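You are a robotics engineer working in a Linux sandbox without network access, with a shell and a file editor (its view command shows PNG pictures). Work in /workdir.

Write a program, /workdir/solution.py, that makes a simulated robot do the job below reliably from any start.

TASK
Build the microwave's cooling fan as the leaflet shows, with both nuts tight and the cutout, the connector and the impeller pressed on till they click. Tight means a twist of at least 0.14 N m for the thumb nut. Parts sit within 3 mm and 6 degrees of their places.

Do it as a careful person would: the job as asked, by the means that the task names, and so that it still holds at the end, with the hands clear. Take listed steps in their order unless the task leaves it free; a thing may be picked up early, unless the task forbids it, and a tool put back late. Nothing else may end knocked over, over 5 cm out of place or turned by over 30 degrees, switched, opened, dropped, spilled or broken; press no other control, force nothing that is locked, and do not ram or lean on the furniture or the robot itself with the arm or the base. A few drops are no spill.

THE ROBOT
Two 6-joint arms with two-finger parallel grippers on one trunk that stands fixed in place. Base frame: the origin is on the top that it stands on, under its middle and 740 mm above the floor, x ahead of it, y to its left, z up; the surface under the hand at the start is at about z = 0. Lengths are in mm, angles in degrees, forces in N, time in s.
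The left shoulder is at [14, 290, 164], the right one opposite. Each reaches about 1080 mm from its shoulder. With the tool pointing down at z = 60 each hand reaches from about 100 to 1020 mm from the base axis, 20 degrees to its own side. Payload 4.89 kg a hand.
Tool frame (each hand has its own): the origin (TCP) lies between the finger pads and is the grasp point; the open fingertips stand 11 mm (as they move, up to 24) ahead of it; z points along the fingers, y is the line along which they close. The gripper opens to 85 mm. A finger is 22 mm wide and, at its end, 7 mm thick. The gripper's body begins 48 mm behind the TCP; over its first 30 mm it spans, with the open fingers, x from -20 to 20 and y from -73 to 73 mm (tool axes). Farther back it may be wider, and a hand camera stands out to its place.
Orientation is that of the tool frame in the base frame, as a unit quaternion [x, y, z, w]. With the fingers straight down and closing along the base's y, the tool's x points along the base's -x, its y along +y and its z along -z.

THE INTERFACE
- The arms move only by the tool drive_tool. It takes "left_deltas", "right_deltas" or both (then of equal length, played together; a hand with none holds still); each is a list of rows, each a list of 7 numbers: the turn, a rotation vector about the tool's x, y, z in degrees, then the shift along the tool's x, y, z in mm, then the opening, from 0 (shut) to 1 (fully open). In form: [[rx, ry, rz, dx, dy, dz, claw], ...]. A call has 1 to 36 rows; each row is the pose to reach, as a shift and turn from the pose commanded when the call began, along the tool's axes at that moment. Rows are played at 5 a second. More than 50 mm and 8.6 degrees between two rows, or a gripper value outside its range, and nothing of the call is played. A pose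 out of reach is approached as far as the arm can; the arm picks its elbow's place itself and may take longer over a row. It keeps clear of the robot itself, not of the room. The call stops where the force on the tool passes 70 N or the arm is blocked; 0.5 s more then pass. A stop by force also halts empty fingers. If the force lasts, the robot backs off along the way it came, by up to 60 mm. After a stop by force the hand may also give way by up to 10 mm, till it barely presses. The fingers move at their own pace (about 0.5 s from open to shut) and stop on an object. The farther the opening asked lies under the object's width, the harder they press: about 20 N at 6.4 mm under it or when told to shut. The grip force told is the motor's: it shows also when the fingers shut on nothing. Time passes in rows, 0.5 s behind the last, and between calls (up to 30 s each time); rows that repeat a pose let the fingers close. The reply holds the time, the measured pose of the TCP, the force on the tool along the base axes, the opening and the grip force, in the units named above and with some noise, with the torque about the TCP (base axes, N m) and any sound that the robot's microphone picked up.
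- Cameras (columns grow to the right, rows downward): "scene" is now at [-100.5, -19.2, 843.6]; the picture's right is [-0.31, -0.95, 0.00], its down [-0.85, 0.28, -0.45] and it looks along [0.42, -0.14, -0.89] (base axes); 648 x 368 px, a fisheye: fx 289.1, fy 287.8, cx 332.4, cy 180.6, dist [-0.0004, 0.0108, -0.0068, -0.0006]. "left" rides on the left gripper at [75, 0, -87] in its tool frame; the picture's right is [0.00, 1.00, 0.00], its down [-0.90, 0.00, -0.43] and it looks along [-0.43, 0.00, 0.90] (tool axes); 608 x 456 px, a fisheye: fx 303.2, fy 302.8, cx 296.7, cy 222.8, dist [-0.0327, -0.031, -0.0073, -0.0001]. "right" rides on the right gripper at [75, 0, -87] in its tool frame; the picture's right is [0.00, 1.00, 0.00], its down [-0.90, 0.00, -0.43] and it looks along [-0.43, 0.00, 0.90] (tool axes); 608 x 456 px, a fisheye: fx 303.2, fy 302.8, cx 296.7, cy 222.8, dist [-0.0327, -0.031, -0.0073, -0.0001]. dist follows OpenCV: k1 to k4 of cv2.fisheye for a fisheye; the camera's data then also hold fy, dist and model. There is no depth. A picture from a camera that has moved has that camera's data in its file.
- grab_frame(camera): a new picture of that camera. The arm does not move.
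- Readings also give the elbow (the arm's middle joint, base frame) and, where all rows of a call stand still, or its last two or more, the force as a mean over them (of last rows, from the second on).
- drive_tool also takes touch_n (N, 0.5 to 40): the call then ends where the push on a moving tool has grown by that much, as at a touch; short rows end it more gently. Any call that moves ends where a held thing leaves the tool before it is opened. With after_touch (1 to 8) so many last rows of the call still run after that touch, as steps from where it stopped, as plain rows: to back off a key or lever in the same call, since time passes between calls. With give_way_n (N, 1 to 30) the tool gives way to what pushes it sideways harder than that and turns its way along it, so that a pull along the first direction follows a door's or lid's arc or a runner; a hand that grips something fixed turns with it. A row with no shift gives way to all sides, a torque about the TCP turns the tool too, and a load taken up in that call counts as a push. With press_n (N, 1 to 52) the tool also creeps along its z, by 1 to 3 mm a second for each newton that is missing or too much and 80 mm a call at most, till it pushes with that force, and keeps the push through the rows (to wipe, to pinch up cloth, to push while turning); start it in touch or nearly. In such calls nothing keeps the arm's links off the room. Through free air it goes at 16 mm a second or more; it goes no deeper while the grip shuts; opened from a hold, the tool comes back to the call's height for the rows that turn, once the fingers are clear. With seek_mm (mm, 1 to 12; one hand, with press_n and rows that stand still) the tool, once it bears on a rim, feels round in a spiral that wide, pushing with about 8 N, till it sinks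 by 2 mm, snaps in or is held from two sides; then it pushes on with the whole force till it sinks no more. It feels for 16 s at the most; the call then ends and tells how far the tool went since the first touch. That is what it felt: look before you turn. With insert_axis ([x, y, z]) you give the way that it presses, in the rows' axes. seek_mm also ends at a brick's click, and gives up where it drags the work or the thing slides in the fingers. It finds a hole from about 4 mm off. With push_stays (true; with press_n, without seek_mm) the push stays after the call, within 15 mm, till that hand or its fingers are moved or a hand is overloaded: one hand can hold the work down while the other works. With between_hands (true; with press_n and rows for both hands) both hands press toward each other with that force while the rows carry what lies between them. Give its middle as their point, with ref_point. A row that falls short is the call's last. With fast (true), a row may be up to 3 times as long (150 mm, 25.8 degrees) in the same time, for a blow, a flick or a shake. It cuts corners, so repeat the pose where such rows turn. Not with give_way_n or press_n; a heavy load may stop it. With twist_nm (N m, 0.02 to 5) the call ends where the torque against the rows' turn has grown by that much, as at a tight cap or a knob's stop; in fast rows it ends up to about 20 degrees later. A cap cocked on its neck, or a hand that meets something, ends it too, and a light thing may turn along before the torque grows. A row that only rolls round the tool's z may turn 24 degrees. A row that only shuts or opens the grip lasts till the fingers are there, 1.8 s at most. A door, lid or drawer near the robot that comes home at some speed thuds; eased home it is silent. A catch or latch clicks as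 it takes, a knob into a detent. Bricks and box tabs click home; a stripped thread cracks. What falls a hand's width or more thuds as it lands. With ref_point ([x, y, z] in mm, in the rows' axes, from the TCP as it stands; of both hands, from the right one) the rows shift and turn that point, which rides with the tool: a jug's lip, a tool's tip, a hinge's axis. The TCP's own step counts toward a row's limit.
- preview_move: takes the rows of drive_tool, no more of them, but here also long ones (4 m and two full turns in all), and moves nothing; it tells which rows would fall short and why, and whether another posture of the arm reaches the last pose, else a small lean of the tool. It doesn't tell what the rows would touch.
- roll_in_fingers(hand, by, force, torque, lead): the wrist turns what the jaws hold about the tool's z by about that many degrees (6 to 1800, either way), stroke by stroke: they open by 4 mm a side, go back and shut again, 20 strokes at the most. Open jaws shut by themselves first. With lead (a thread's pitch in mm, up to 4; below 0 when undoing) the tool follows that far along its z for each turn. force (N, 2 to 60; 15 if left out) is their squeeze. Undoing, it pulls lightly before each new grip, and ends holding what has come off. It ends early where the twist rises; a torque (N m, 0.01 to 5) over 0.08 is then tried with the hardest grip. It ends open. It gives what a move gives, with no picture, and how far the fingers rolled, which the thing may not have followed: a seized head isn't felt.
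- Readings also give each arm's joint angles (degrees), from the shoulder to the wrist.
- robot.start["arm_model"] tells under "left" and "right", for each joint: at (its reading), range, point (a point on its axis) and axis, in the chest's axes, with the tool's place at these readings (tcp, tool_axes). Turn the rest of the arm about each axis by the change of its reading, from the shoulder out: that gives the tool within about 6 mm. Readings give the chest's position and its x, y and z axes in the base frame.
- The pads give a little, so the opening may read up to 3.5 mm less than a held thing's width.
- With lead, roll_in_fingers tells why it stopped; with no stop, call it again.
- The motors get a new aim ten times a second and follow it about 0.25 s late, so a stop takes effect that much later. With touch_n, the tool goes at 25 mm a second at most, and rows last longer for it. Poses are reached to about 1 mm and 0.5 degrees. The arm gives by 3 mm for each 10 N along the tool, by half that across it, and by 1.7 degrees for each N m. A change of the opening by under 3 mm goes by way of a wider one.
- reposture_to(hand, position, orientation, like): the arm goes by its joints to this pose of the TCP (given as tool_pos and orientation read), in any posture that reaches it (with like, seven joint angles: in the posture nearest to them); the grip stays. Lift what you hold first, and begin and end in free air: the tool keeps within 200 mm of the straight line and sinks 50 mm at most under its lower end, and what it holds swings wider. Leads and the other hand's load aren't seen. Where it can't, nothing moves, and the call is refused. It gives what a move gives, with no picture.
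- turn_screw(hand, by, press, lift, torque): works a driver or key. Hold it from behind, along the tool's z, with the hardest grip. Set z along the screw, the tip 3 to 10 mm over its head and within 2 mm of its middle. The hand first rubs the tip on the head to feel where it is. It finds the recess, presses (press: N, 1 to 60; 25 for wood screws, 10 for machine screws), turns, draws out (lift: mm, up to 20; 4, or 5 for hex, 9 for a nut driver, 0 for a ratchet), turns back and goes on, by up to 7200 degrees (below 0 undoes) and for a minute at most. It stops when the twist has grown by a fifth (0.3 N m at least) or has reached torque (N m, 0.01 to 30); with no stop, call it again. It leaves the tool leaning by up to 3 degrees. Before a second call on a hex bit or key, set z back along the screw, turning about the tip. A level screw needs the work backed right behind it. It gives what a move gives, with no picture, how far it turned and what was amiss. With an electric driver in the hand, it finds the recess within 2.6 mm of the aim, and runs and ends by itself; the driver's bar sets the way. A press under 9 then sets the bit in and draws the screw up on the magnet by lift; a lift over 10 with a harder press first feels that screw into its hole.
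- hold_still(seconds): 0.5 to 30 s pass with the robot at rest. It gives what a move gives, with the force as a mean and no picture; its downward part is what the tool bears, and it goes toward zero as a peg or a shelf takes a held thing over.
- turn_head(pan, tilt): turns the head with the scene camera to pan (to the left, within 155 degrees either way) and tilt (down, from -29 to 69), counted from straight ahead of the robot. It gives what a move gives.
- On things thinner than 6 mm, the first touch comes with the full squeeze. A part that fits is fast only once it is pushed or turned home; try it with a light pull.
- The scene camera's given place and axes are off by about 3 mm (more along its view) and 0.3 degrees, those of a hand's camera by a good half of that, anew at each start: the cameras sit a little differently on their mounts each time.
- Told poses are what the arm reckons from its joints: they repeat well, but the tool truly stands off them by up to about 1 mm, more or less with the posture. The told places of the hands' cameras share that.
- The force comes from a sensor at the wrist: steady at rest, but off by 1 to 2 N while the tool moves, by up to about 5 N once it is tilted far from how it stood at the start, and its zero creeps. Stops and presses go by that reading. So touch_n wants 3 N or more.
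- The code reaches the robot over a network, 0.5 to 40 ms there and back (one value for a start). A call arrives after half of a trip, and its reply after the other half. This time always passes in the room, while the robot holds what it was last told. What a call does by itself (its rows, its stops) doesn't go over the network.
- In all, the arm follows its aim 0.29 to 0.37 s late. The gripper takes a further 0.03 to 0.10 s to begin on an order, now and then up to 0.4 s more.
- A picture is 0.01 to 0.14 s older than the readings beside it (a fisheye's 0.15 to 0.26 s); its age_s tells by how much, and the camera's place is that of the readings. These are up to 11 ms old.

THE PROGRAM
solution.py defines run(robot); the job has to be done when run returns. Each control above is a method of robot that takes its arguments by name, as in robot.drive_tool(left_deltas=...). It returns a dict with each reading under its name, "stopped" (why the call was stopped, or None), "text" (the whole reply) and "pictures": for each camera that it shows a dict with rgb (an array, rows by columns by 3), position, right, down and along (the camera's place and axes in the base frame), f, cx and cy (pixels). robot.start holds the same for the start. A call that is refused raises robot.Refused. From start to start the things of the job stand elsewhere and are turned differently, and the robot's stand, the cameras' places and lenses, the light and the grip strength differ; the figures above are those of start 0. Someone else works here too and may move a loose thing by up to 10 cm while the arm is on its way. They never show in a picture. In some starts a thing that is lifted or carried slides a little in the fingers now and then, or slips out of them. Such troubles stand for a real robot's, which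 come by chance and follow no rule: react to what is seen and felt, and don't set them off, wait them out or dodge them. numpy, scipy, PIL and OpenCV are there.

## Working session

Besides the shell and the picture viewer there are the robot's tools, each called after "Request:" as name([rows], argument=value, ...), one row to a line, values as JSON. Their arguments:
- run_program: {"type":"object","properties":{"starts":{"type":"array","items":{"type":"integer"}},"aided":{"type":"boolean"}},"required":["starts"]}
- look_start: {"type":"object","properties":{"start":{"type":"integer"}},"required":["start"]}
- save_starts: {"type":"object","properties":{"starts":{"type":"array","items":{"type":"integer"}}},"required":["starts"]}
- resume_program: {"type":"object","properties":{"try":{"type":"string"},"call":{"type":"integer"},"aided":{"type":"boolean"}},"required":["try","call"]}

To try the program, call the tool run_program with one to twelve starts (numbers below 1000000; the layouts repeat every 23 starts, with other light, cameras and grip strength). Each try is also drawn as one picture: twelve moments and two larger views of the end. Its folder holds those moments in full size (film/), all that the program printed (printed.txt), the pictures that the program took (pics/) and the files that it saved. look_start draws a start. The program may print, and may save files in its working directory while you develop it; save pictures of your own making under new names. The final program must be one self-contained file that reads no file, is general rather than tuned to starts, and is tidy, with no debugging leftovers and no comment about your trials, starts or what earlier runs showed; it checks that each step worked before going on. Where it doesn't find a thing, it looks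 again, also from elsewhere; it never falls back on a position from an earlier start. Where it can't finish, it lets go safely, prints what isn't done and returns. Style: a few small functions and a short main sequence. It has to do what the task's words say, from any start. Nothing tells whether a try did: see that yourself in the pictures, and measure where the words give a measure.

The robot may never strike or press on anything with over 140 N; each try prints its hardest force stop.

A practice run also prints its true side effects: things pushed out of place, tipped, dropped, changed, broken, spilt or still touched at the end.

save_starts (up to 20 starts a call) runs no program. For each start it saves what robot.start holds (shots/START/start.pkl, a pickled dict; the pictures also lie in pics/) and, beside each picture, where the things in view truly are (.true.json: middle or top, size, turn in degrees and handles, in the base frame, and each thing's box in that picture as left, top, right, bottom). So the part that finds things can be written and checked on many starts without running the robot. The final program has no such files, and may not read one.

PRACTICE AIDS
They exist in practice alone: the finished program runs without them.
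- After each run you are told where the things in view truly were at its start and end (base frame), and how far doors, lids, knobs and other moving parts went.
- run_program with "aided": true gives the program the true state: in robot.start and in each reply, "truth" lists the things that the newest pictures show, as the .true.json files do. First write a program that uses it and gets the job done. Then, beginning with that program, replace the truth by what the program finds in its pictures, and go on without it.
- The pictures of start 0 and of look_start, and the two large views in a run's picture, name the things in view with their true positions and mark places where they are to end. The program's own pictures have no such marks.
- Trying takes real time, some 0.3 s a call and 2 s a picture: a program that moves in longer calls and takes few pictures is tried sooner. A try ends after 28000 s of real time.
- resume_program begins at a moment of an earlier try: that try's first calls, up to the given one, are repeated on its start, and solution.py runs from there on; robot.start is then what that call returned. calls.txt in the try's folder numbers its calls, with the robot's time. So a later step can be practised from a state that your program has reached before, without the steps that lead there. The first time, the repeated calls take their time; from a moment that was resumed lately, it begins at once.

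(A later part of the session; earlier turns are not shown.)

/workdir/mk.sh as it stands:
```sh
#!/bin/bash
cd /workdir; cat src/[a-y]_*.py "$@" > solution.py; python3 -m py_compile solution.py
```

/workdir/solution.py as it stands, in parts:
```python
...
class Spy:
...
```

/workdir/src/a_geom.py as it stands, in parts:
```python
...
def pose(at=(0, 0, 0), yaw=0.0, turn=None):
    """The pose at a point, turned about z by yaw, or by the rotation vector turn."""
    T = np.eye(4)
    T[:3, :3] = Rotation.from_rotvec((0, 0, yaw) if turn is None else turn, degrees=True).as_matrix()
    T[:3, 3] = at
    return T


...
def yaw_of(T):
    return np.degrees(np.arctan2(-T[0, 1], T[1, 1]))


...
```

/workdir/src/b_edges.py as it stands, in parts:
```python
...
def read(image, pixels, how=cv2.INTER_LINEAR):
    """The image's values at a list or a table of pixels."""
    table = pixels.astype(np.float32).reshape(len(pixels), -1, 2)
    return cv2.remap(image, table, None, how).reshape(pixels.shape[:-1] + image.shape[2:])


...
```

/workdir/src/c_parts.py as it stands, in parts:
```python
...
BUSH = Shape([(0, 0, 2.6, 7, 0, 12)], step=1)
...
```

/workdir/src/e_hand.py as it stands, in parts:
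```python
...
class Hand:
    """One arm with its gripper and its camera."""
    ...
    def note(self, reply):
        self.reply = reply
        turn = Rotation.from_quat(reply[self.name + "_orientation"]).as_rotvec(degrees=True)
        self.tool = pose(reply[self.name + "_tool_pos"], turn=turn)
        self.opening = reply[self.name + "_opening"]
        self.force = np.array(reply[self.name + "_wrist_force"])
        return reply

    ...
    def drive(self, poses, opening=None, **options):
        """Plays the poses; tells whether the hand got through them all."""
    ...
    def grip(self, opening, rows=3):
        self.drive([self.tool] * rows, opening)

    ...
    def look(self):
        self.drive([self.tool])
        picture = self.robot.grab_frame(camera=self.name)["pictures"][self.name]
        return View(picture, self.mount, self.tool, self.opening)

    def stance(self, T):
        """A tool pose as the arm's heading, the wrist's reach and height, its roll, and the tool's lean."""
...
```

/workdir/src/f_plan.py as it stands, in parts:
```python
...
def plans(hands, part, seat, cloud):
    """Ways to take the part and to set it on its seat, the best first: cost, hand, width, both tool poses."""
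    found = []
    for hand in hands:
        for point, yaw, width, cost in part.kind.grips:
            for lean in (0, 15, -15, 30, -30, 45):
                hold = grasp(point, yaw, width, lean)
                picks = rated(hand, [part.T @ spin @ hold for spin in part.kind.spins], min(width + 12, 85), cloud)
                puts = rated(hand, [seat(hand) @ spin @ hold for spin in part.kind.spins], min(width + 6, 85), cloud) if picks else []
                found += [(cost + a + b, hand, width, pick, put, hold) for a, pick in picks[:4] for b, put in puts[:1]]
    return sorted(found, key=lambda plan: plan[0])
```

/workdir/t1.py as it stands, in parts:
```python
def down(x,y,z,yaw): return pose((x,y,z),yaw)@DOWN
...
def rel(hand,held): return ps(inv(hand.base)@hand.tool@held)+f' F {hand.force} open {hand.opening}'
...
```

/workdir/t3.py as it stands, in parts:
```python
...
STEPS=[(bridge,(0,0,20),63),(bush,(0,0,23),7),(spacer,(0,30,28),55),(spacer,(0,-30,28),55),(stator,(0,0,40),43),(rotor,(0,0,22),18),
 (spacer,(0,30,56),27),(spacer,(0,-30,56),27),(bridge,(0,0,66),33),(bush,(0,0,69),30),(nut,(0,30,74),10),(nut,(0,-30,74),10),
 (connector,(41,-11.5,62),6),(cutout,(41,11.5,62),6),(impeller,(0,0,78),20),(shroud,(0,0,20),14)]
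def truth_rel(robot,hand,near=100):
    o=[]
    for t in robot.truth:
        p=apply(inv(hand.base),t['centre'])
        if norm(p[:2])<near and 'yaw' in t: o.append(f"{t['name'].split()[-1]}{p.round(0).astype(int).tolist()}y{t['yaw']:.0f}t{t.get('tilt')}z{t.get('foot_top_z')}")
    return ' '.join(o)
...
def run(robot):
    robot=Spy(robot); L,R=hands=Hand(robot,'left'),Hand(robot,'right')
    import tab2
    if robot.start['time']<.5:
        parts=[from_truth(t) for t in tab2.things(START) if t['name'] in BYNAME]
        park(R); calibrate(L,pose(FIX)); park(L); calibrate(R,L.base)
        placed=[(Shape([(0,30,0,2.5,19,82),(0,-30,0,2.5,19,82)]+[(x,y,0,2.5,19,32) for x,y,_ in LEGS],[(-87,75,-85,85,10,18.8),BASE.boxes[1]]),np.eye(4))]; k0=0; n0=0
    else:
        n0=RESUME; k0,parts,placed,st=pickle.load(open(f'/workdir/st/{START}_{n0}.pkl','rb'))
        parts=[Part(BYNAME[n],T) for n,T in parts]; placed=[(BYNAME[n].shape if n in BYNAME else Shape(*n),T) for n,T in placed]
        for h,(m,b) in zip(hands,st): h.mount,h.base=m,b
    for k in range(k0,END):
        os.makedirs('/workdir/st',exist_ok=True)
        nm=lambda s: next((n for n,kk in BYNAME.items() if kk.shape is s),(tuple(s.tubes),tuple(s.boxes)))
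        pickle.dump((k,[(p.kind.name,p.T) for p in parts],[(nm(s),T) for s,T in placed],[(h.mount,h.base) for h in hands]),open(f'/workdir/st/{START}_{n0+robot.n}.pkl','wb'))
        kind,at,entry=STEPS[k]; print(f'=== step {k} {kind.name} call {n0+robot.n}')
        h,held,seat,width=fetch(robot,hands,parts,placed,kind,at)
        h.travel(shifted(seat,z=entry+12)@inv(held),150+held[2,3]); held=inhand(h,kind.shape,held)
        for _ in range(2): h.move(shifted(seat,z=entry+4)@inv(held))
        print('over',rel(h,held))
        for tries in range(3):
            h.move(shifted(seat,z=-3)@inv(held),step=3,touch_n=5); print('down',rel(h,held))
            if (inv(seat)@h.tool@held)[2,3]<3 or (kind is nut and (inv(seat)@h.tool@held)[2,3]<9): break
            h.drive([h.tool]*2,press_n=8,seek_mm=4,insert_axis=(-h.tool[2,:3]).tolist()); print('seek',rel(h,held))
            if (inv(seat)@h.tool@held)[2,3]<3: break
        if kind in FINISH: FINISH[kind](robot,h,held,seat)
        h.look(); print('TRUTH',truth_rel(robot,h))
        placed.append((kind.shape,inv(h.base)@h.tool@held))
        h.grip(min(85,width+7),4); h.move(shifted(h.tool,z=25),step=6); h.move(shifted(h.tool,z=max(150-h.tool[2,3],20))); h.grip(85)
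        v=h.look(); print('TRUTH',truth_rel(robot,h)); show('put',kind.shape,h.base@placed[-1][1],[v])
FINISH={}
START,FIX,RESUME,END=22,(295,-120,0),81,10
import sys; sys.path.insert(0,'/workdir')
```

```bash
cd /workdir; cut -c1-200 runs/015_start22/printed.txt | grep -v '^plans\|^lifted\|^held\|^over\|stopped in row . (' | awk '!(/^TRUTH/ && p~/^TRUTH/){if(p!="")print p} {p=$0} END{print p}'; ls st
```

```text
=== step 2 nylon spacer call 81
plan nylon spacer 25.1 left [174.17 330.53  29.58] yaw -47.0 lean [-0. 30.] | [295.55 -83.85  56.27] yaw 74.8 lean [ 0.05 30.01]
MOVED [35. 61.]
plan nylon spacer 19.6 left [327.33 267.81  29.36] yaw 24.0 lean [  0. -15.] | [292.5  -87.21  56.06] yaw -60.2 lean [ -0.04 -14.97]
seen [328.49 269.    -1.26] yaw 24.0 lean [ 0. -0.] 0.86
grip 11.5 27.1 [ 0.7 -1.4  0.6] [ 5.13 -0.07 29.52] yaw -0.3 lean [ 0.23 14.74]
   [33] stopped in row 21 (left hand): touch
down [ 0.5  29.79 28.09] yaw -60.0 lean [-0.1  -0.21] F [ 1.4 -1.2  1.8] open 11.5
TRUTH bush[1, -1, 30]y-165t0z[23.0, 35.0] bridge[1, 0, 25]y-90t0z[20.0, 28.0] spacer[1, 30, 35]y46t0z[28.0, 40.0]
=== step 3 nylon spacer call 122
plan nylon spacer 20.1 right [295.    46.    27.34] yaw 42.0 lean [-0. -0.] | [ 294.02 -149.73   53.59] yaw -0.1 lean [-0.02  0.04]
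seen [293.52  45.62  -0.62] yaw 42.0 lean [ 0. -0.] 0.88
grip 12.0 27.3 [-0.3  1.   0. ] [ 0.21  0.53 26.72] yaw 0.2 lean [0.07 0.15]
down [  0.48 -29.6   82.23] yaw -0.2 lean [ 0.17 -0.08] F [-1.7  1.6 -0.3] open 12.0
seek [ -0.58 -29.1   29.22] yaw 0.3 lean [-0.29 -0.54] F [0.3 0.5 1. ] open 12.0
TRUTH bush[1, 0, 31]y-165t0z[23.0, 35.0] bridge[1, 0, 26]y-90t0z[20.0, 28.0] spacer[1, 30, 36]y46t0z[28.0, 40.0] spacer[1, -30, 36]y-135t0z[28.0, 40.0]
=== step 4 stator call 150
plan stator 10.4 right [219.85  60.59  26.45] yaw -76.0 lean [-0.  5.] | [ 312.28 -119.78   57.39] yaw -0.1 lean [-0.02 15.04]
seen [215.79  75.36   1.45] yaw -76.4 lean [  0.17 -10.27] 0.80
grip 76.0 27.8 [-0.9  1.1  0. ] [12.71 -0.34 23.21] yaw 0.2 lean [  0.07 -15.13]
   [87] stopped in row 17 (right hand): touch
down [ 0.11 -0.53 40.21] yaw 0.2 lean [-0.14  0.2 ] F [ 0.2  0.8 -2.5] open 76.0
TRUTH stator[19, 0, 52]y-90t0z[31.0, 69.0] bush[1, -1, 31]y-165t0z[23.0, 35.0] bridge[1, 0, 26]y-90t0z[20.0, 28.0] spacer[1, 30, 36]y46t0z[28.0, 40.0] spacer[1, -30, 36]y-135t0z[28.0, 40.0]
=== step 5 rotor call 176
plan rotor 28.9 left [237.86 374.49  61.82] yaw -10.0 lean [ 0. 15.] | [ 291.06 -120.48   82.51] yaw -165.2 lean [-0.02 14.95]
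seen [234.13 374.81  -0.67] yaw -10.0 lean [ 0. -0.] 0.68
grip 14.8 27.6 [ 0.2 -0.8  0.5] [-12.58  -0.09  59.85] yaw 0.3 lean [  0.15 -15.01]
down [ 0.42  0.06 22.18] yaw -164.8 lean [-0.06  0.08] F [ 0.5 -1.1  0.5] open 14.8
TRUTH stator[19, 0, 51]y-90t0z[31.0, 69.0] rotor[1, 0, 61]y89t0z[22.0, 98.0] bush[1, 0, 30]y-165t0z[23.0, 35.0] bridge[1, 0, 25]y-90t0z[20.0, 28.0]
=== step 6 nylon spacer call 204
plan nylon spacer 17.4 right [446.   -28.    27.34] yaw 25.0 lean [-0. -0.] | [294.19 -89.72  81.57] yaw 44.9 lean [0.01 0.04]
seen [445.04 -27.89  -1.05] yaw 25.0 lean [-0. -0.] 0.89
grip 12.0 28.1 [-0.9  0.7  0.5] [ 0.43  0.06 27.25] yaw -0.4 lean [-0.09 -0.14]
down [ 0.29 29.78 81.93] yaw 44.9 lean [-0.12  0.  ] F [-1.4  1.   0.6] open 12.0
seek [-0.06 30.01 56.43] yaw 44.9 lean [0.03 0.06] F [-1.3  0.8  1.5] open 12.0
TRUTH stator[19, 0, 52]y-90t0z[31.0, 69.0] rotor[1, 0, 62]y89t0z[22.0, 98.0] bridge[1, 0, 26]y-90t0z[20.0, 28.0] spacer[2, 30, 64]y179t0z[56.0, 68.0]
=== step 7 nylon spacer call 232
plan nylon spacer 27.4 left [211.08 396.53  29.58] yaw 5.0 lean [-0. 30.] | [ 293.79 -143.63   84.27] yaw 89.8 lean [ 0.05 29.99]
seen [204.27 396.15  -0.24] yaw 5.0 lean [ 0. -0.] 0.87
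grip 11.2 28.0 [-0.3 -0.1  1.2] [-9.11  0.15 28.29] yaw 0.4 lean [ -0.4  -30.19]
down [  0.47 -30.19  80.4 ] yaw 90.1 lean [ 0.04 -0.13] F [ 3.3 -0.7  0.1] open 11.2
   [177] the left tool went since the first touch: [1.7, -0.1, -0.6]
seek [  1.49 -30.94  55.55] yaw 89.8 lean [1.53 1.17] F [-4.  -2.3  8.7] open 11.2
TRUTH stator[19, 0, 51]y-90t0z[31.0, 69.0] rotor[1, 0, 61]y89t0z[22.0, 98.0] bridge[1, 0, 25]y-90t0z[20.0, 28.0] spacer[1, -30, 63]y114t0z[56.0, 68.0] spacer[1, 30, 63]y180t0z[56.0, 68.0]
=== step 8 bearing bridge call 266
plan bearing bridge 14.2 left [507.   130.    25.34] yaw 87.0 lean [-0. -0.] | [ 293.88 -119.74   90.04] yaw -90.2 lean [-0.05  0.01]
seen [505.68 130.28  -1.52] yaw -3.5 lean [-0. -0.] 0.72
grip 24.8 27.4 [ 0.3 -0.5 -0.1] [-0.1  -0.15 25.32] yaw 89.9 lean [-0.49 -0.15]
   [204] stopped in row 14 (left hand): touch
down [ 0.38 -0.3  66.95] yaw 180.0 lean [0.1  0.29] F [ 0.3 -0.8  1.3] open 24.8
TRUTH stator[19, 0, 51]y-90t0z[31.0, 69.0] rotor[1, 0, 61]y89t0z[22.0, 98.0] bridge[2, 0, 73]y90t0z[68.0, 76.0] bridge[1, 0, 25]y-90t0z[20.0, 28.0] spacer[1, 30, 63]y180t0z[56.0, 68.0]
=== step 9 bronze bush call 293
plan bronze bush 22.2 left [163.25 234.19  34.63] yaw 75.0 lean [  0. -15.] | [ 291.84 -117.68  102.33] yaw -45.2 lean [ -0.03 -14.96]
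seen [162.54 236.86  -0.67] yaw 75.0 lean [-0. -0.] 0.79
grip 13.7 27.5 [ 0.5 -0.6  0.5] [ 5.82 -0.47 34.42] yaw 0.2 lean [ 0.09 14.82]
   [236] stopped in row 13 (left hand): touch
down [ 0.41  0.11 71.07] yaw -45.0 lean [0.09 0.11] F [ 1.  -0.5  1.3] open 13.7
TRUTH stator[19, 0, 51]y-90t0z[31.0, 69.0] rotor[1, 0, 61]y89t0z[22.0, 98.0] bridge[1, 0, 73]y90t0z[68.0, 76.0] bridge[1, 0, 25]y-90t0z[20.0, 28.0] bush[1, 0, 78]y30t0z[71.0, 83.0] spacer[1, -30, 63]y
22_112.pkl
22_116.pkl
22_122.pkl
22_139.pkl
22_148.pkl
22_150.pkl
22_166.pkl
22_175.pkl
22_176.pkl
22_202.pkl
22_204.pkl
22_229.pkl
22_232.pkl
22_257.pkl
22_26.pkl
22_266.pkl
22_284.pkl
22_293.pkl
22_320.pkl
22_54.pkl
22_58.pkl
22_81.pkl
```

```bash
cd /workdir; python3 - <<'E'
s=open('t3.py').read()
s=s.replace("(bridge,(0,0,66),33),(bush,(0,0,69),30),(nut,(0,30,74),10),(nut,(0,-30,74),10)","(bridge,(0,0,68),31),(bush,(0,0,71),28),(nut,(0,30,81),3),(nut,(0,-30,81),3)")
s=s.replace("(connector,(41,-11.5,62),6),(cutout,(41,11.5,62),6),(impeller,(0,0,78),20)","(connector,(41,-11.5,63),6),(cutout,(41,11.5,63),6),(impeller,(0,0,86),13)")
s=s.replace("""        for h,(m,b) in zip(hands,st): h.mount,h.base=m,b
""","""        for h,(m,b) in zip(hands,st): h.mount,h.base=m,b
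        if n0==293:
            n0=325; k0=10; placed.append((BUSH,pose((0,0,71)))); parts=[p for p in parts if p.kind is not bush]
""")
s=s.replace("FINISH={}","""def fin_nut(robot,h,held,seat):
    h.look(); print('TRUTH',truth_rel(robot,h))
    for k in range(6):
        rep=h.note(robot.roll_in_fingers(hand=h.name,by=720,force=15,torque=0.2,lead=0.8)); h.aim=h.opening
        print('rolled',rep['time'],rel(h,held),rep[h.name+'_ft_torque'],{k:v for k,v in rep.items() if not k.startswith(('left','right','chest','head','text','pictures'))})
        h.look(); print('TRUTH',[x for x in truth_rel(robot,h).split('] ') if 'nut' in x])
        if rep['stopped']: break
FINISH={nut:fin_nut}""")
s=s.replace("(295,-120,0),81,10","(295,-120,0),293,11")
s=s.replace("        if kind in FINISH:","        if kind in FINISH:")
s=s.replace("""    for k in range(k0,END):
        os.makedirs""","""    for k in range(k0,END+1):
        os.makedirs""").replace("        kind,at,entry=STEPS[k];","        if k==END: print('end call',n0+robot.n); break\n        kind,at,entry=STEPS[k];")
s=s.replace("for lean in","for lean in")
open('t3.py','w').write(s)
E
./mk.sh dev.py t3.py
```

```text
(no output)
```

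Request:
resume_program(try="015_start22", call=325, aided=true)

```text
start 22: the program ran to its end; ended at 857 s after 44 calls; force stops 0; side effects: none; picture: runs/016_start22/film.png
truly, at the start (base frame, mm): stator middle [220.0, 60.0, 17.0], turned -166.0 degrees; rotor middle [235.0, 375.0, 38.0], turned -115.0 degrees; bearing bridge middle [507.0, 130.0, 4.0], turned -93.0 degrees; bronze bush middle [238.0, 200.0, 6.0], turned -92.0 degrees; bearing bridge middle [429.0, -116.0, 4.0], turned -55.0 degrees; bronze bush middle [164.0, 237.0, 6.0], turned 150.0 degrees; nylon spacer middle [170.0, 335.0, 6.0], turned 73.0 degrees; nylon spacer middle [330.0, 269.0, 6.0], turned 129.0 degrees; nylon spacer middle [295.0, 46.0, 6.0], turned -93.0 degrees; nylon spacer middle [446.0, -28.0, 6.0], turned 160.0 degrees; fan shroud middle [134.0, -595.0, 52.0], turned 84.0 degrees; thumb nut middle [398.0, -317.0, 8.0], turned -84.0 degrees; thumb nut middle [418.0, -201.0, 8.0], turned -142.0 degrees; thermal cutout middle [343.0, -267.0, 9.0], turned 66.0 degrees; motor connector middle [373.0, -323.0, 9.0], turned 30.0 degrees; impeller middle [382.0, -509.0, 20.0], turned 10.0 degrees
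truly, at the end (base frame, mm): stator middle [313.0, -120.0, 50.0], turned -90.0 degrees; rotor middle [294.0, -121.0, 60.0], turned 125.0 degrees; bearing bridge middle [295.0, -120.0, 72.0], turned 90.0 degrees; bearing bridge middle [294.0, -120.0, 24.0], turned -90.0 degrees; bronze bush middle [295.0, -120.0, 77.0], turned 30.0 degrees; nylon spacer middle [295.0, -150.0, 62.0], turned 114.0 degrees; nylon spacer middle [295.0, -90.0, 62.0], turned -180.0 degrees; fan shroud middle [134.0, -595.0, 52.0], turned 84.0 degrees; thumb nut middle [295.0, -90.0, 83.0], turned -80.0 degrees; thumb nut middle [418.0, -201.0, 8.0], turned -142.0 degrees; thermal cutout middle [343.0, -267.0, 9.0], turned 66.0 degrees; motor connector middle [373.0, -323.0, 9.0], turned 30.0 degrees; impeller middle [382.0, -509.0, 20.0], turned 10.0 degrees; motor lead middle [399.0, -250.0, 5.0]; motor rest middle [388.0, 115.0, 13.0], turned -90.0 degrees; leaflet middle [603.0, -216.0, 133.0], turned -95.0 degrees
ring bridge', 'centre': [294.0, -120.0, 24.0], 'size': [76.0, 25.0, 8.0], 'yaw': -90.0, 'tilt': 0, 'foot_top_z': [20.0, 28.0]}, {'name': 'bronze bush', 'centre': [295.0, -120.0, 77.0], 'size': [14.0, 14.0, 12.0], 'yaw': 30.0, 'tilt': 0, 'foot_top_z': [71.0, 83.0]}, {'name': 'nylon spacer', 'centre': [295.0, -150.0, 62.0], 'size': [12.0, 12.0, 12.0], 'yaw': 114.0, 'tilt': 0, 'foot_top_z': [56.0, 68.0]}, {'name': 'nylon spacer', 'centre': [295.0, -90.0, 62.0], 'size': [12.0, 12.0, 12.0], 'yaw': -180.0, 'tilt': 0, 'foot_top_z': [56.0, 68.0]}, {'name': 'fan shroud', 'centre': [134.0, -595.0, 52.0], 'size': [129.0, 134.0, 104.0], 'yaw': 84.0, 'tilt': 0, 'foot_top_z': [0.0, 104.0]}, {'name': 'thumb nut', 'centre': [295.0, -90.0, 83.0], 'size': [21.0, 20.0, 15.0], 'yaw': -80.0, 'tilt':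 0, 'foot_top_z': [76.0, 91.0]}, {'name': 'thumb nut', 'centre': [418.0, -201.0, 8.0], 'size': [21.0, 20.0, 15.0], 'yaw': -142.0, 'tilt': 0, 'foot_top_z': [0.0, 15.0]}, {'name': 'thermal cutout', 'centre': [343.0, -267.0, 9.0], 'size': [13.0, 18.0, 18.0], 'yaw': 66.0, 'tilt': 0, 'foot_top_z': [0.0, 18.0]}, {'name': 'motor connector', 'centre': [373.0, -323.0, 9.0], 'size': [13.0, 18.0, 18.0], 'yaw': 30.0, 'tilt': 0, 'foot_top_z': [0.0, 18.0]}, {'name': 'impeller', 'centre': [382.0, -509.0, 20.0], 'size': [106.0, 110.0, 40.0], 'yaw': 10.0, 'tilt': 0, 'foot_top_z': [0.0, 40.0]}, {'name': 'motor lead', 'centre': [399.0, -250.0, 5.0], 'corners': [[439.0, -239.0, 2.0], [410.0, -213.0, 4.0], [359.0, -291.0, 8.0], [366.0, -310.0, 12.0]], 'top_z': 12.0}, {'name': 'motor rest', 'centre': [388.0, 115.0, 13.0], 'size': [190.0, 105.0, 25.0], 'yaw': -90.0, 'tilt': 0, 'foot_top_z': [0.0, 25.0]}, {'name': 'peg stand', 'centre': [325.0, -395.0, 11.0], 'size': [60.0, 60.0, 22.0], 'yaw': -90.0, 'tilt': 0, 'foot_top_z': [0.0, 22.0]}]}
TRUTH ['nut[1, 30, 85]y-80t0z[76.0, 91.0]']
TRUTH stator[19, 0, 52]y-90t0z[32.0, 69.0] rotor[0, -1, 62]y125t0z[22.0, 98.0] bridge[1, 0, 74]y90t0z[68.0, 76.0] bridge[0, 0, 26]y-90t0z[20.0, 28.0] bush[1, 0, 79]y30t0z[71.0, 83.0] spacer[1, -30, 64]y114t0z[56.0, 68.0] spacer[1, 30, 36]y45t0z[28.0, 40.0] spacer[1, 30, 64]y-180t0z[56.0, 68.0] nut[1, 30, 85]y-80t0z[76.0, 91.0]
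TRUTH stator[19, 0, 52]y-90t0z[32.0, 69.0] rotor[0, -1, 62]y125t0z[22.0, 98.0] bridge[1, 0, 74]y90t0z[68.0, 76.0] bridge[0, 0, 26]y-90t0z[20.0, 28.0] bush[1, 0, 79]y30t0z[71.0, 83.0] spacer[1, -30, 64]y114t0z[56.0, 68.0] spacer[1, 30, 64]y-180t0z[56.0, 68.0] nut[1, 30, 85]y-80t0z[76.0, 91.0]
end call 369
```

```bash
cd /workdir; cut -c1-400 runs/016_start22/printed.txt | head -30
```

```text
=== step 10 thumb nut call 325
plans 45 4.159313917160034
plan thumb nut 6.3 right [ 398.01 -317.     30.62] yaw 21.0 lean [ 0. -0.] | [294.2  -89.71 109.35] yaw 74.9 lean [0.03 0.03]
seen [ 395.69 -316.58    0.16] yaw 21.0 lean [-0. -0.] 0.66
grip 19.9 27.7 [-1.4  1.3  0.8] [ 0.37 -0.46 29.93] yaw -0.0 lean [0.34 0.06]
lifted 19.9 [-0.2 -0.3 -0.9]
held [-0.02  1.11 29.91] yaw 0.0 lean [0.38 0.02] 0.58 change [-0.38  1.57 -0.02] [ 0.04 -0.04  0.02]
over [ 0.52 30.82 87.77] yaw 74.9 lean [-0.02  0.13] F [-0.9  0.3  0. ] open 19.9
   [19] stopped in row 4 (right hand): touch
down [-0.59 30.2  82.67] yaw 75.3 lean [-0.03 -0.45] F [-0.9  0.3  0.4] open 19.9
TRUTH stator[19, 0, 52]y-90t0z[31.0, 69.0] rotor[1, 0, 62]y89t0z[22.0, 98.0] bridge[1, 0, 74]y90t0z[68.0, 76.0] bridge[1, 0, 26]y-90t0z[20.0, 28.0] bush[1, 0, 79]y30t0z[71.0, 83.0] spacer[1, -30, 64]y114t0z[56.0, 68.0] spacer[1, 30, 64]y-180t0z[56.0, 68.0] nut[1, 30, 90]y-34t0z[81.0, 96.0]
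   [22] fingers rolled: 720.0 / strokes: 5
rolled 607.9 [ 1.84 29.42 81.27] yaw -105.0 lean [-0.16  0.48] F [-0.2  0.7 -0.3] open 76.8 [-0.13, -0.03, 0.01] {'stopped': None, 'time': 607.9, 'fingers rolled': 720.0, 'strokes': 5, 'truth': [{'name': 'stator', 'centre': [313.0, -120.0, 50.0], 'size': [76.0, 79.0, 37.0], 'yaw': -90.0, 'tilt': 0, 'foot_top_z': [31.0, 69.0]}, {'name': 'rotor', 'centre': [295.0, -120.0, 60.0], 'size': [30.0, 30.0,
TRUTH ['nut[1, 30, 89]y-33t0z[79.0, 94.0]']
   [25] fingers rolled: 370.0 / strokes: 6
rolled 673.9 [ 1.57 28.92 80.18] yaw -115.4 lean [0.2  0.93] F [ 0.1  0.6 -0.8] open 51.1 [-0.11, -0.01, 0.0] {'stopped': None, 'time': 673.9, 'fingers rolled': 370.0, 'strokes': 6, 'truth': [{'name': 'stator', 'centre': [313.0, -120.0, 50.0], 'size': [76.0, 79.0, 37.0], 'yaw': -90.0, 'tilt': 0, 'foot_top_z': [31.0, 69.0]}, {'name': 'rotor', 'centre': [295.0, -120.0, 60.0], 'size': [30.0, 30.0, 76
TRUTH ['nut[1, 30, 88]y-42t0z[78.0, 93.0]']
   [28] fingers rolled: 481.0 / strokes: 8
rolled 739.8 [ 1.28 28.24 78.48] yaw -116.1 lean [0.45 0.91] F [-0.9  0.6 -1.3] open 30.8 [-0.07, -0.14, 0.01] {'stopped': None, 'time': 739.8, 'fingers rolled': 481.0, 'strokes': 8, 'truth': [{'name': 'stator', 'centre': [313.0, -120.0, 50.0], 'size': [76.0, 79.0, 37.0], 'yaw': -90.0, 'tilt': 0, 'foot_top_z': [31.0, 69.0]}, {'name': 'rotor', 'centre': [294.0, -120.0, 60.0], 'size': [30.0, 30.0, 7
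TRUTH ['nut[1, 30, 87]y-164t0z[77.0, 92.0]']
   [31] fingers rolled: 480.0 / strokes: 8
rolled 804.6 [ 2.14 29.25 78.4 ] yaw -116.5 lean [0.88 1.18] F [-1.1  0.5  0. ] open 31.9 [-0.07, -0.16, 0.01] {'stopped': None, 'time': 804.6, 'fingers rolled': 480.0, 'strokes': 8, 'truth': [{'name': 'stator', 'centre': [313.0, -120.0, 50.0], 'size': [76.0, 79.0, 37.0], 'yaw': -90.0, 'tilt': 0, 'foot_top_z': [31.0, 69.0]}, {'name': 'rotor', 'centre': [294.0, -120.0, 60.0], 'size': [30.0, 30.0, 7
TRUTH ['nut[1, 30, 86]y74t0z[76.0, 91.0]']
   [34] fingers rolled: 148.0 / strokes: 4 / stopped: the twist at the wrist rose to the torque asked for
rolled 848.3 [ 2.03 29.83 78.49] yaw -78.4 lean [0.89 0.15] F [-0.6  0.9  0.1] open 51.1 [-0.14, -0.09, 0.0] {'stopped': 'the twist at the wrist rose to the torque asked for', 'time': 848.3, 'fingers rolled': 148.0, 'strokes': 4, 'truth': [{'name': 'stator', 'centre': [313.0, -120.0, 50.0], 'size': [76.0, 79.0, 37.0], 'yaw': -90.0, 'tilt': 0, 'foot_top_z': [32.0, 69.0]}, {'name': 'rotor', 'centre'
TRUTH ['nut[1, 30, 85]y-80t0z[76.0, 91.0]']
TRUTH stator[19, 0, 52]y-90t0z[32.0, 69.0] rotor[0, -1, 62]y125t0z[22.0, 98.0] bridge[1, 0, 74]y90t0z[68.0, 76.0] bridge[0, 0, 26]y-90t0z[20.0, 28.0] bush[1, 0, 79]y30t0z[71.0, 83.0] spacer[1, -30, 64]y114t0z[56.0, 68.0] spacer[1, 30, 36]y45t0z[28.0, 40.0] spacer[1, 30, 64]y-180t0z[56.0, 68.0] nut[1, 30, 85]y-80t0z[76.0, 91.0]
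TRUTH stator[19, 0, 52]y-90t0z[32.0, 69.0] rotor[0, -1, 62]y125t0z[22.0, 98.0] bridge[1, 0, 74]y90t0z[68.0, 76.0] bridge[0, 0, 26]y-90t0z[20.0, 28.0] bush[1, 0, 79]y30t0z[71.0, 83.0] spacer[1, -30, 64]y114t0z[56.0, 68.0] spacer[1, 30, 64]y-180t0z[56.0, 68.0] nut[1, 30, 85]y-80t0z[76.0, 91.0]
end call 369
```

```bash
cd /workdir; python3 - <<'E'
s=open('t3.py').read()
a=s.index("def fin_nut"); b=s.index("FINISH={")
s=s[:a]+'''def tr(robot,h,name):
    h.look(); return [x for x in truth_rel(robot,h).split('] ') if name in x]
def tq(h): return h.reply[h.name+'_ft_torque']
def fin_nut(robot,h,held,seat):
    print('TRUTH',tr(robot,h,'nut'))
    axis=h.tool.copy(); head=h.stance(h.tool)[0]; z=axis[2,3]
    def rolls(a,b,n=None):
        n=n or int(abs(b-a)/23.5)+1
        return [h.tool@pose(yaw=-(b-a)*k/n) for k in range(1,n+1)]
    for k in range(12):
        r=h.stance(h.tool)[3]
        if k==0: h.grip(16.5,2)
        ok=h.drive(rolls(r,-150),16.5,twist_nm=0.06); turned=r-h.stance(h.tool)[3]
        print('stroke %.0f'%turned,h.reply['time'],rel(h,held),tq(h),h.reply[h.name+'_grasp_force'])
        if not ok: break
        z-=0.8*turned/360
        h.grip(27,2); h.drive(rolls(-150,150)); h.drive([down(*axis[:2,3],z,head+150)]); h.grip(16.5,2)
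    print('TRUTH',tr(robot,h,'nut'))
    h.grip(27,2); h.drive(rolls(h.stance(h.tool)[3],100)); h.grip(0,4); print(tq(h),h.reply[h.name+'_grasp_force'])
    for k in range(8):
        ok=h.drive(rolls(0,-20,10),twist_nm=0.1); print('tight',rel(h,held),tq(h))
    print('TRUTH',tr(robot,h,'nut'))
'''+s[b:]
s=s.replace("(295,-120,0),293,11","(295,-120,0),369,12")
open('t3.py','w').write(s)
E
./mk.sh dev.py t3.py
```

```text
(no output)
```

Request:
resume_program(try="016_start22", call=369, aided=true)

```text
start 22: the program ran to its end; ended at 999 s after 80 calls; force stops 0; side effects: none; picture: runs/017_start22/film.png
truly, at the start (base frame, mm): stator middle [220.0, 60.0, 17.0], turned -166.0 degrees; rotor middle [235.0, 375.0, 38.0], turned -115.0 degrees; bearing bridge middle [507.0, 130.0, 4.0], turned -93.0 degrees; bronze bush middle [238.0, 200.0, 6.0], turned -92.0 degrees; bearing bridge middle [429.0, -116.0, 4.0], turned -55.0 degrees; bronze bush middle [164.0, 237.0, 6.0], turned 150.0 degrees; nylon spacer middle [170.0, 335.0, 6.0], turned 73.0 degrees; nylon spacer middle [330.0, 269.0, 6.0], turned 129.0 degrees; nylon spacer middle [295.0, 46.0, 6.0], turned -93.0 degrees; nylon spacer middle [446.0, -28.0, 6.0], turned 160.0 degrees; fan shroud middle [134.0, -595.0, 52.0], turned 84.0 degrees; thumb nut middle [398.0, -317.0, 8.0], turned -84.0 degrees; thumb nut middle [418.0, -201.0, 8.0], turned -142.0 degrees; thermal cutout middle [343.0, -267.0, 9.0], turned 66.0 degrees; motor connector middle [373.0, -323.0, 9.0], turned 30.0 degrees; impeller middle [382.0, -509.0, 20.0], turned 10.0 degrees
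truly, at the end (base frame, mm): stator middle [313.0, -120.0, 50.0], turned -90.0 degrees; rotor middle [295.0, -120.0, 60.0], turned 125.0 degrees; bearing bridge middle [295.0, -120.0, 72.0], turned 90.0 degrees; bearing bridge middle [295.0, -120.0, 24.0], turned -90.0 degrees; bronze bush middle [295.0, -120.0, 77.0], turned 31.0 degrees; nylon spacer middle [295.0, -150.0, 62.0], turned 114.0 degrees; nylon spacer middle [295.0, -90.0, 62.0], turned -180.0 degrees; fan shroud middle [134.0, -595.0, 52.0], turned 84.0 degrees; thumb nut middle [295.0, -90.0, 83.0], turned -80.0 degrees; thumb nut middle [295.0, -150.0, 83.0], turned -93.0 degrees; thermal cutout middle [343.0, -267.0, 9.0], turned 66.0 degrees; motor connector middle [373.0, -323.0, 9.0], turned 30.0 degrees; impeller middle [382.0, -509.0, 20.0], turned 10.0 degrees; motor lead middle [399.0, -250.0, 5.0]; peg stand middle [325.0, -395.0, 11.0], turned -90.0 degrees; leaflet middle [603.0, -216.0, 133.0], turned -95.0 degrees
ed; the commanded pose is now the measured one
tight [ -0.59 -29.35  78.41] yaw 110.4 lean [-0.26 -0.8 ] F [-0.5  0.1 -0.2] open 20.8 [-0.01, -0.07, -0.05]
   [64] stopped in row 3 (right hand): the torque grew by the amount asked; the commanded pose is now the measured one
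tight [ -0.57 -29.42  78.41] yaw 109.9 lean [-0.23 -0.64] F [-1.   0.5 -0.2] open 20.8 [-0.07, -0.15, -0.06]
   [65] stopped in row 3 (right hand): the torque grew by the amount asked; the commanded pose is now the measured one
tight [ -0.53 -29.36  78.41] yaw 109.0 lean [-0.32 -0.71] F [-0.3  1.   0.5] open 20.8 [-0.15, -0.07, -0.09]
   [66] stopped in row 3 (right hand): the torque grew by the amount asked; the commanded pose is now the measured one
tight [ -0.55 -29.38  78.41] yaw 108.0 lean [-0.22 -0.64] F [-0.1  0.1  0.5] open 20.8 [-0.03, -0.02, -0.08]
   [67] stopped in row 3 (right hand): the torque grew by the amount asked; the commanded pose is now the measured one
tight [ -0.5  -29.31  78.41] yaw 106.8 lean [-0.31 -0.71] F [-0.5  0.4 -0.4] open 20.8 [-0.03, -0.09, -0.06]
   [68] stopped in row 3 (right hand): the torque grew by the amount asked; the commanded pose is now the measured one
tight [ -0.5  -29.3   78.41] yaw 106.3 lean [-0.31 -0.72] F [-1.   0.3 -0.1] open 20.8 [-0.04, -0.15, -0.07]
   [69] stopped in row 3 (right hand): the torque grew by the amount asked; the commanded pose is now the measured one
tight [ -0.48 -29.28  78.41] yaw 105.4 lean [-0.3  -0.72] F [-1.   0.5  1. ] open 20.8 [-0.11, -0.14, -0.07]
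   [70] stopped in row 3 (right hand): the torque grew by the amount asked; the commanded pose is now the measured one
tight [ -0.47 -29.26  78.41] yaw 104.6 lean [-0.3  -0.72] F [-1.9  0.6  0.1] open 20.8 [-0.06, -0.19, -0.09]
TRUTH ['nut[1, 30, 85]y-80t0z[76.0, 91.0', 'nut[1, -30, 85]y-93t0z[76.0, 91.0]']
TRUTH stator[19, 0, 52]y-90t0z[32.0, 69.0] rotor[1, 0, 62]y125t0z[22.0, 98.0] bridge[1, 0, 74]y90t0z[68.0, 76.0] bridge[1, 0, 26]y-90t0z[20.0, 28.0] bush[1, 0, 79]y31t0z[71.0, 83.0] spacer[1, -30, 64]y114t0z[56.0, 68.0] spacer[1, 30, 64]y-180t0z[56.0, 68.0] nut[1, 30, 85]y-80t0z[76.0, 91.0] nut[1, -30, 85]y-93t0z[76.0, 91.0]
TRUTH stator[19, 0, 52]y-90t0z[32.0, 69.0] rotor[1, 0, 62]y125t0z[22.0, 98.0] bridge[1, 0, 74]y90t0z[68.0, 76.0] bridge[1, 0, 26]y-90t0z[20.0, 28.0] bush[1, 0, 79]y31t0z[71.0, 83.0] spacer[1, -30, 64]y114t0z[56.0, 68.0] spacer[1, 30, 64]y-180t0z[56.0, 68.0] nut[1, 30, 85]y-80t0z[76.0, 91.0] nut[1, -30, 85]y-93t0z[76.0, 91.0]
end call 449
```

```bash
cd /workdir; cut -c1-200 runs/017_start22/printed.txt | head -36
```

```text
=== step 11 thumb nut call 369
plans 48 6.33222222328186
plan thumb nut 5.6 right [ 418.01 -201.01   30.62] yaw 8.0 lean [-0. -0.] | [ 294.06 -149.71  109.37] yaw 74.9 lean [0.03 0.03]
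seen [ 415.65 -201.43   -0.07] yaw 8.0 lean [-0. -0.] 0.62
grip 20.4 27.7 [-0.3  0.3  0. ] [-0.45  0.52 30.17] yaw -0.1 lean [ 0.02 -0.23]
lifted 20.4 [-0.3  1.  -1.4]
held [-0.92  0.99 30.15] yaw -0.1 lean [ 0.04 -0.25] 0.46 change [-0.47  0.47 -0.02] [ 0.02 -0.02  0.  ]
over [ -0.01 -29.72  87.7 ] yaw 75.0 lean [0.12 0.16] F [-0.7  0.3  0.6] open 20.4
   [18] stopped in row 4 (right hand): touch
down [ -0.33 -30.44  82.51] yaw 75.4 lean [ 0.11 -0.42] F [-0.8  0.4  0.7] open 19.9
TRUTH ['nut[1, 30, 85]y-80t0z[76.0, 91.0', 'nut[1, -30, 90]y-69t0z[81.0, 96.0]']
stroke 199 892.0 [  1.58 -30.92  82.29] yaw -123.3 lean [-0.31  0.21] F [ 2.3  6.9 -2. ] open 19.9 [0.1, -0.2, 0.04] 11.8
stroke 299 904.0 [  1.34 -31.39  81.39] yaw -122.6 lean [-0.25  0.31] F [ 3.2  7.9 -0.2] open 19.9 [0.03, -0.14, 0.03] 12.3
stroke 300 916.4 [  1.31 -31.23  81.49] yaw -122.9 lean [-0.32 -0.05] F [-0.3  8.9 -0.5] open 19.9 [0.04, -0.06, 0.02] 11.2
stroke 300 928.0 [  1.18 -31.41  80.8 ] yaw -122.9 lean [ 0.14 -0.17] F [ 1.2  4.1 -0.7] open 19.9 [0.04, -0.24, 0.03] 11.6
stroke 300 939.9 [  1.45 -31.37  79.99] yaw -123.1 lean [0.  0.3] F [ 2.8  7.5 -0.1] open 19.9 [0.05, -0.13, 0.02] 12.3
stroke 300 951.5 [  1.7  -30.99  79.  ] yaw -122.9 lean [-0.05  0.2 ] F [3.  7.4 0. ] open 19.9 [0.06, -0.12, 0.04] 11.5
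stroke 300 963.5 [  1.28 -31.17  78.39] yaw -122.9 lean [-0.42  0.01] F [ 0.9  3.9 -0.1] open 19.9 [0.01, -0.12, 0.02] 11.1
   [57] stopped in row 12 (right hand): the torque grew by the amount asked; the commanded pose is now the measured one
stroke 248 973.5 [  1.86 -30.78  78.5 ] yaw -71.5 lean [0.09 0.24] F [-0.2  0.1  0. ] open 19.9 [-0.13, -0.05, -0.01] 11.9
TRUTH ['nut[1, 30, 85]y-80t0z[76.0, 91.0', 'nut[1, -30, 85]y-71t0z[76.0, 91.0]']
[-0.06, 0.01, 0.01] 27.6
   [63] stopped in row 9 (right hand): the torque grew by the amount asked; the commanded pose is now the measured one
tight [ -0.59 -29.35  78.41] yaw 110.4 lean [-0.26 -0.8 ] F [-0.5  0.1 -0.2] open 20.8 [-0.01, -0.07, -0.05]
   [64] stopped in row 3 (right hand): the torque grew by the amount asked; the commanded pose is now the measured one
tight [ -0.57 -29.42  78.41] yaw 109.9 lean [-0.23 -0.64] F [-1.   0.5 -0.2] open 20.8 [-0.07, -0.15, -0.06]
   [65] stopped in row 3 (right hand): the torque grew by the amount asked; the commanded pose is now the measured one
tight [ -0.53 -29.36  78.41] yaw 109.0 lean [-0.32 -0.71] F [-0.3  1.   0.5] open 20.8 [-0.15, -0.07, -0.09]
   [66] stopped in row 3 (right hand): the torque grew by the amount asked; the commanded pose is now the measured one
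tight [ -0.55 -29.38  78.41] yaw 108.0 lean [-0.22 -0.64] F [-0.1  0.1  0.5] open 20.8 [-0.03, -0.02, -0.08]
   [67] stopped in row 3 (right hand): the torque grew by the amount asked; the commanded pose is now the measured one
tight [ -0.5  -29.31  78.41] yaw 106.8 lean [-0.31 -0.71] F [-0.5  0.4 -0.4] open 20.8 [-0.03, -0.09, -0.06]
   [68] stopped in row 3 (right hand): the torque grew by the amount asked; the commanded pose is now the measured one
tight [ -0.5  -29.3   78.41] yaw 106.3 lean [-0.31 -0.72] F [-1.   0.3 -0.1] open 20.8 [-0.04, -0.15, -0.07]
   [69] stopped in row 3 (right hand): the torque grew by the amount asked; the commanded pose is now the measured one
tight [ -0.48 -29.28  78.41] yaw 105.4 lean [-0.3  -0.72] F [-1.   0.5  1. ] open 20.8 [-0.11, -0.14, -0.07]
```

```bash
cd /workdir; cat > t5.py <<'E'
def run(robot):
    robot=Spy(robot); L,R=hands=Hand(robot,'left'),Hand(robot,'right'); h=R; h.aim=0
    for k in range(3): h.drive([h.tool]*3); print('rest',yaw_of(h.tool).round(1),h.reply['right_ft_torque'])
    for k in range(22):
        h.drive([h.tool@pose(yaw=2 if k<12 else 6)]*3); print('turn',yaw_of(h.tool).round(1),h.reply['right_ft_torque'],h.force,end=' ')
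        h.look(); print([t['yaw'] for t in robot.truth if t['name']=='thumb nut'],h.reply['right_ft_torque'])
    print(h.reply['text'])
E
./mk.sh dev.py t5.py
```

```text
(no output)
```

Request:
resume_program(try="017_start22", call=439, aided=true)

```text
start 22: the program ran to its end; ended at 1041 s after 69 calls; force stops 0; side effects: fan nut1 is still touched; picture: runs/018_start22/film.png
truly, at the start (base frame, mm): stator middle [220.0, 60.0, 17.0], turned -166.0 degrees; rotor middle [235.0, 375.0, 38.0], turned -115.0 degrees; bearing bridge middle [507.0, 130.0, 4.0], turned -93.0 degrees; bronze bush middle [238.0, 200.0, 6.0], turned -92.0 degrees; bearing bridge middle [429.0, -116.0, 4.0], turned -55.0 degrees; bronze bush middle [164.0, 237.0, 6.0], turned 150.0 degrees; nylon spacer middle [170.0, 335.0, 6.0], turned 73.0 degrees; nylon spacer middle [330.0, 269.0, 6.0], turned 129.0 degrees; nylon spacer middle [295.0, 46.0, 6.0], turned -93.0 degrees; nylon spacer middle [446.0, -28.0, 6.0], turned 160.0 degrees; fan shroud middle [134.0, -595.0, 52.0], turned 84.0 degrees; thumb nut middle [398.0, -317.0, 8.0], turned -84.0 degrees; thumb nut middle [418.0, -201.0, 8.0], turned -142.0 degrees; thermal cutout middle [343.0, -267.0, 9.0], turned 66.0 degrees; motor connector middle [373.0, -323.0, 9.0], turned 30.0 degrees; impeller middle [382.0, -509.0, 20.0], turned 10.0 degrees
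truly, at the end (base frame, mm): stator middle [313.0, -120.0, 50.0], turned -90.0 degrees; rotor middle [295.0, -120.0, 60.0], turned 125.0 degrees; bearing bridge middle [295.0, -120.0, 72.0], turned 90.0 degrees; bronze bush middle [295.0, -120.0, 77.0], turned 31.0 degrees; nylon spacer middle [295.0, -150.0, 62.0], turned 114.0 degrees; nylon spacer middle [295.0, -90.0, 62.0], turned -180.0 degrees; fan shroud middle [134.0, -595.0, 52.0], turned 84.0 degrees; thumb nut middle [295.0, -90.0, 83.0], turned -80.0 degrees; thumb nut middle [295.0, -150.0, 83.0], turned -124.0 degrees; thermal cutout middle [343.0, -267.0, 9.0], turned 66.0 degrees; motor connector middle [373.0, -323.0, 9.0], turned 30.0 degrees; impeller middle [382.0, -509.0, 20.0], turned 10.0 degrees; motor lead middle [399.0, -250.0, 5.0]; peg stand middle [325.0, -395.0, 11.0], turned -90.0 degrees; motor rest middle [388.0, 115.0, 13.0], turned -90.0 degrees; leaflet middle [603.0, -216.0, 133.0], turned -95.0 degrees
 -0.08, 0.08] [-0.4  0.7  0.6] [-80.0, -98.0] [-0.1, -0.06, 0.06]
turn 96.8 [-0.06, -0.06, 0.07] [-0.2  0.6  0. ] [-80.0, -99.0] [-0.09, -0.04, 0.05]
turn 94.8 [-0.09, -0.01, 0.07] [0.1 0.4 0.3] [-80.0, -99.0] [-0.07, -0.06, 0.04]
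turn 92.8 [-0.19, -0.06, 0.05] [-0.3  1.5  0.4] [-80.0, -100.0] [-0.06, -0.17, 0.02]
turn 90.8 [-0.04, -0.09, 0.04] [-0.4  0.   0.3] [-80.0, -100.0] [-0.1, -0.05, 0.05]
turn 88.9 [-0.15, -0.05, 0.05] [ 0.   1.  -0.6] [-80.0, -100.0] [-0.1, 0.0, 0.02]
turn 86.8 [-0.12, -0.13, 0.03] [-0.6  1.  -0.4] [-80.0, -100.0] [-0.12, -0.09, 0.01]
turn 84.7 [0.01, -0.12, -0.01] [-0.8 -0.4 -0.4] [-80.0, -100.0] [-0.08, -0.06, -0.03]
turn 82.7 [0.03, -0.08, 0.03] [-0.3 -0.1  1.1] [-80.0, -100.0] [-0.07, 0.02, 0.0]
turn 81.0 [-0.05, -0.13, 0.09] [-0.4  0.2  0.9] [-80.0, -100.0] [-0.05, -0.02, 0.05]
turn 75.0 [-0.14, -0.05, 0.11] [0.7 0.7 0.8] [-80.0, -104.0] [0.0, -0.1, 0.03]
turn 69.1 [-0.2, -0.2, 0.16] [-0.3  1.1  0. ] [-80.0, -110.0] [-0.12, -0.19, 0.1]
turn 63.1 [0.0, 0.07, 0.1] [0.9 0.7 0.2] [-115.0] [-0.11, 0.01, 0.03]
turn 57.2 [-0.1, -0.24, 0.19] [ 0.3  4.  -0.1] [-119.0] [-0.01, -0.08, 0.11]
turn 51.0 [-0.15, 0.02, 0.27] [ 1.7  1.6 -0.2] [-123.0] [-0.22, -0.05, 0.14]
turn 44.9 [-0.26, -0.03, 0.18] [0.6 0.6 0.9] [-80.0, -124.0] [-0.12, 0.11, 0.05]
turn 38.8 [-0.19, -0.22, 0.14] [ 2.5 -1.1 -0.2] [-80.0, -124.0] [-0.33, -0.27, 0.13]
turn 32.8 [-0.21, -0.11, 0.07] [-0.1  0.5  0. ] [-80.0, -124.0] [-0.12, 0.05, 0.04]
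turn 26.7 [-0.1, -0.17, 0.01] [ 1.8 -1.  -1.6] [-80.0, -124.0] [-0.05, -0.07, -0.01]
turn 20.9 [-0.09, -0.13, 0.07] [-0.4  1.1 -0.1] [-80.0, -124.0] [-0.13, 0.02, 0.03]
time: 1041.5
left_tool_pos: [593.1, 633.5, 396.6]
left_orientation: [-0.302, 0.953, 0.0, -0.001]
left_wrist_force: [0.2, -1.5, 0.3]
left_mean force: [0.39, -1.51, 0.13]
left_ft_torque: [0.19, 0.04, 0.01]
left_opening: 85.2
left_grasp_force: 0.1
left_joint angles: [-35.3, 9.6, 0.0, 72.3, 81.8, 90.1, -0.1]
left_elbow: [122.0, 455.1, 583.1]
right_tool_pos: [295.2, -150.2, 106.3]
right_orientation: [-0.181, 0.984, 0.002, 0.002]
right_wrist_force: [-0.2, 0.0, 1.2]
right_mean force: [-0.57, 0.56, 0.64]
right_ft_torque: [-0.13, 0.02, 0.03]
right_opening: 19.9
right_grasp_force: 27.6
right_joint angles: [26.8, -11.6, 0.0, 138.0, 126.7, 89.8, 6.0]
right_elbow: [-18.9, -452.0, 579.9]
right joints allow a turn about the tool's z of: [170.0, -180.0]
chest position: [0.0, 0.1, 164.1]
chest axes: [[1.0, 0.0, 0.0], [0.0, 1.0, 0.0], [0.0, 0.0, 1.0]]
head pan, tilt: [-24.4, 47.6]
```

```bash
cd /workdir; cut -c1-200 runs/018_start22/printed.txt | head -20
```

```text
rest 104.5 [-0.2, -0.04, -0.01]
rest 104.5 [-0.03, -0.11, 0.01]
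rest 104.5 [-0.08, 0.05, 0.0]
turn 102.7 [-0.09, -0.08, 0.06] [-0.2  0.5  0.1] [-80.0, -94.0] [-0.1, -0.02, 0.05]
turn 100.8 [-0.16, 0.08, 0.05] [0.5 0.9 0.3] [-80.0, -96.0] [-0.16, -0.02, 0.03]
turn 98.8 [-0.15, -0.08, 0.08] [-0.4  0.7  0.6] [-80.0, -98.0] [-0.1, -0.06, 0.06]
turn 96.8 [-0.06, -0.06, 0.07] [-0.2  0.6  0. ] [-80.0, -99.0] [-0.09, -0.04, 0.05]
turn 94.8 [-0.09, -0.01, 0.07] [0.1 0.4 0.3] [-80.0, -99.0] [-0.07, -0.06, 0.04]
turn 92.8 [-0.19, -0.06, 0.05] [-0.3  1.5  0.4] [-80.0, -100.0] [-0.06, -0.17, 0.02]
turn 90.8 [-0.04, -0.09, 0.04] [-0.4  0.   0.3] [-80.0, -100.0] [-0.1, -0.05, 0.05]
turn 88.9 [-0.15, -0.05, 0.05] [ 0.   1.  -0.6] [-80.0, -100.0] [-0.1, 0.0, 0.02]
turn 86.8 [-0.12, -0.13, 0.03] [-0.6  1.  -0.4] [-80.0, -100.0] [-0.12, -0.09, 0.01]
turn 84.7 [0.01, -0.12, -0.01] [-0.8 -0.4 -0.4] [-80.0, -100.0] [-0.08, -0.06, -0.03]
turn 82.7 [0.03, -0.08, 0.03] [-0.3 -0.1  1.1] [-80.0, -100.0] [-0.07, 0.02, 0.0]
turn 81.0 [-0.05, -0.13, 0.09] [-0.4  0.2  0.9] [-80.0, -100.0] [-0.05, -0.02, 0.05]
turn 75.0 [-0.14, -0.05, 0.11] [0.7 0.7 0.8] [-80.0, -104.0] [0.0, -0.1, 0.03]
turn 69.1 [-0.2, -0.2, 0.16] [-0.3  1.1  0. ] [-80.0, -110.0] [-0.12, -0.19, 0.1]
turn 63.1 [0.0, 0.07, 0.1] [0.9 0.7 0.2] [-115.0] [-0.11, 0.01, 0.03]
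turn 57.2 [-0.1, -0.24, 0.19] [ 0.3  4.  -0.1] [-119.0] [-0.01, -0.08, 0.11]
turn 51.0 [-0.15, 0.02, 0.27] [ 1.7  1.6 -0.2] [-123.0] [-0.22, -0.05, 0.14]
```

```bash
cd /workdir; cat > t5.py <<'E'
def run(robot):
    robot=Spy(robot); L,R=hands=Hand(robot,'left'),Hand(robot,'right'); h=R; h.aim=27
    def ny():
        rep=robot.grab_frame(camera='right'); return [(t['yaw'],t['foot_top_z']) for t in robot.truth if t['name']=='thumb nut' and t['centre'][1]<-140]
    print(ny(),h.tool[:3,3])
    for tq in (.15,.2,.25,.3,.4,.5,.7):
        h.grip(27,2); r=h.stance(h.tool)[3]; n=int(abs(100-r)/23)+1
        h.drive([h.tool@pose(yaw=-(100-r)*k/n) for k in range(1,n+1)]); t0=h.reply['time']; y0=yaw_of(h.tool)
        rep=h.note(robot.roll_in_fingers(hand='right',by=120,force=30,torque=tq,lead=0.8)); o=h.opening
        h.note(robot.hold_still(seconds=1)); h.aim=h.opening
        print(tq,'dt %.0f'%(rep['time']-t0),'yaw %.0f %.0f'%(y0,yaw_of(h.tool)),'open',o,h.opening,ny(),h.tool[:3,3])
E
./mk.sh dev.py t5.py
```

```text
(no output)
```

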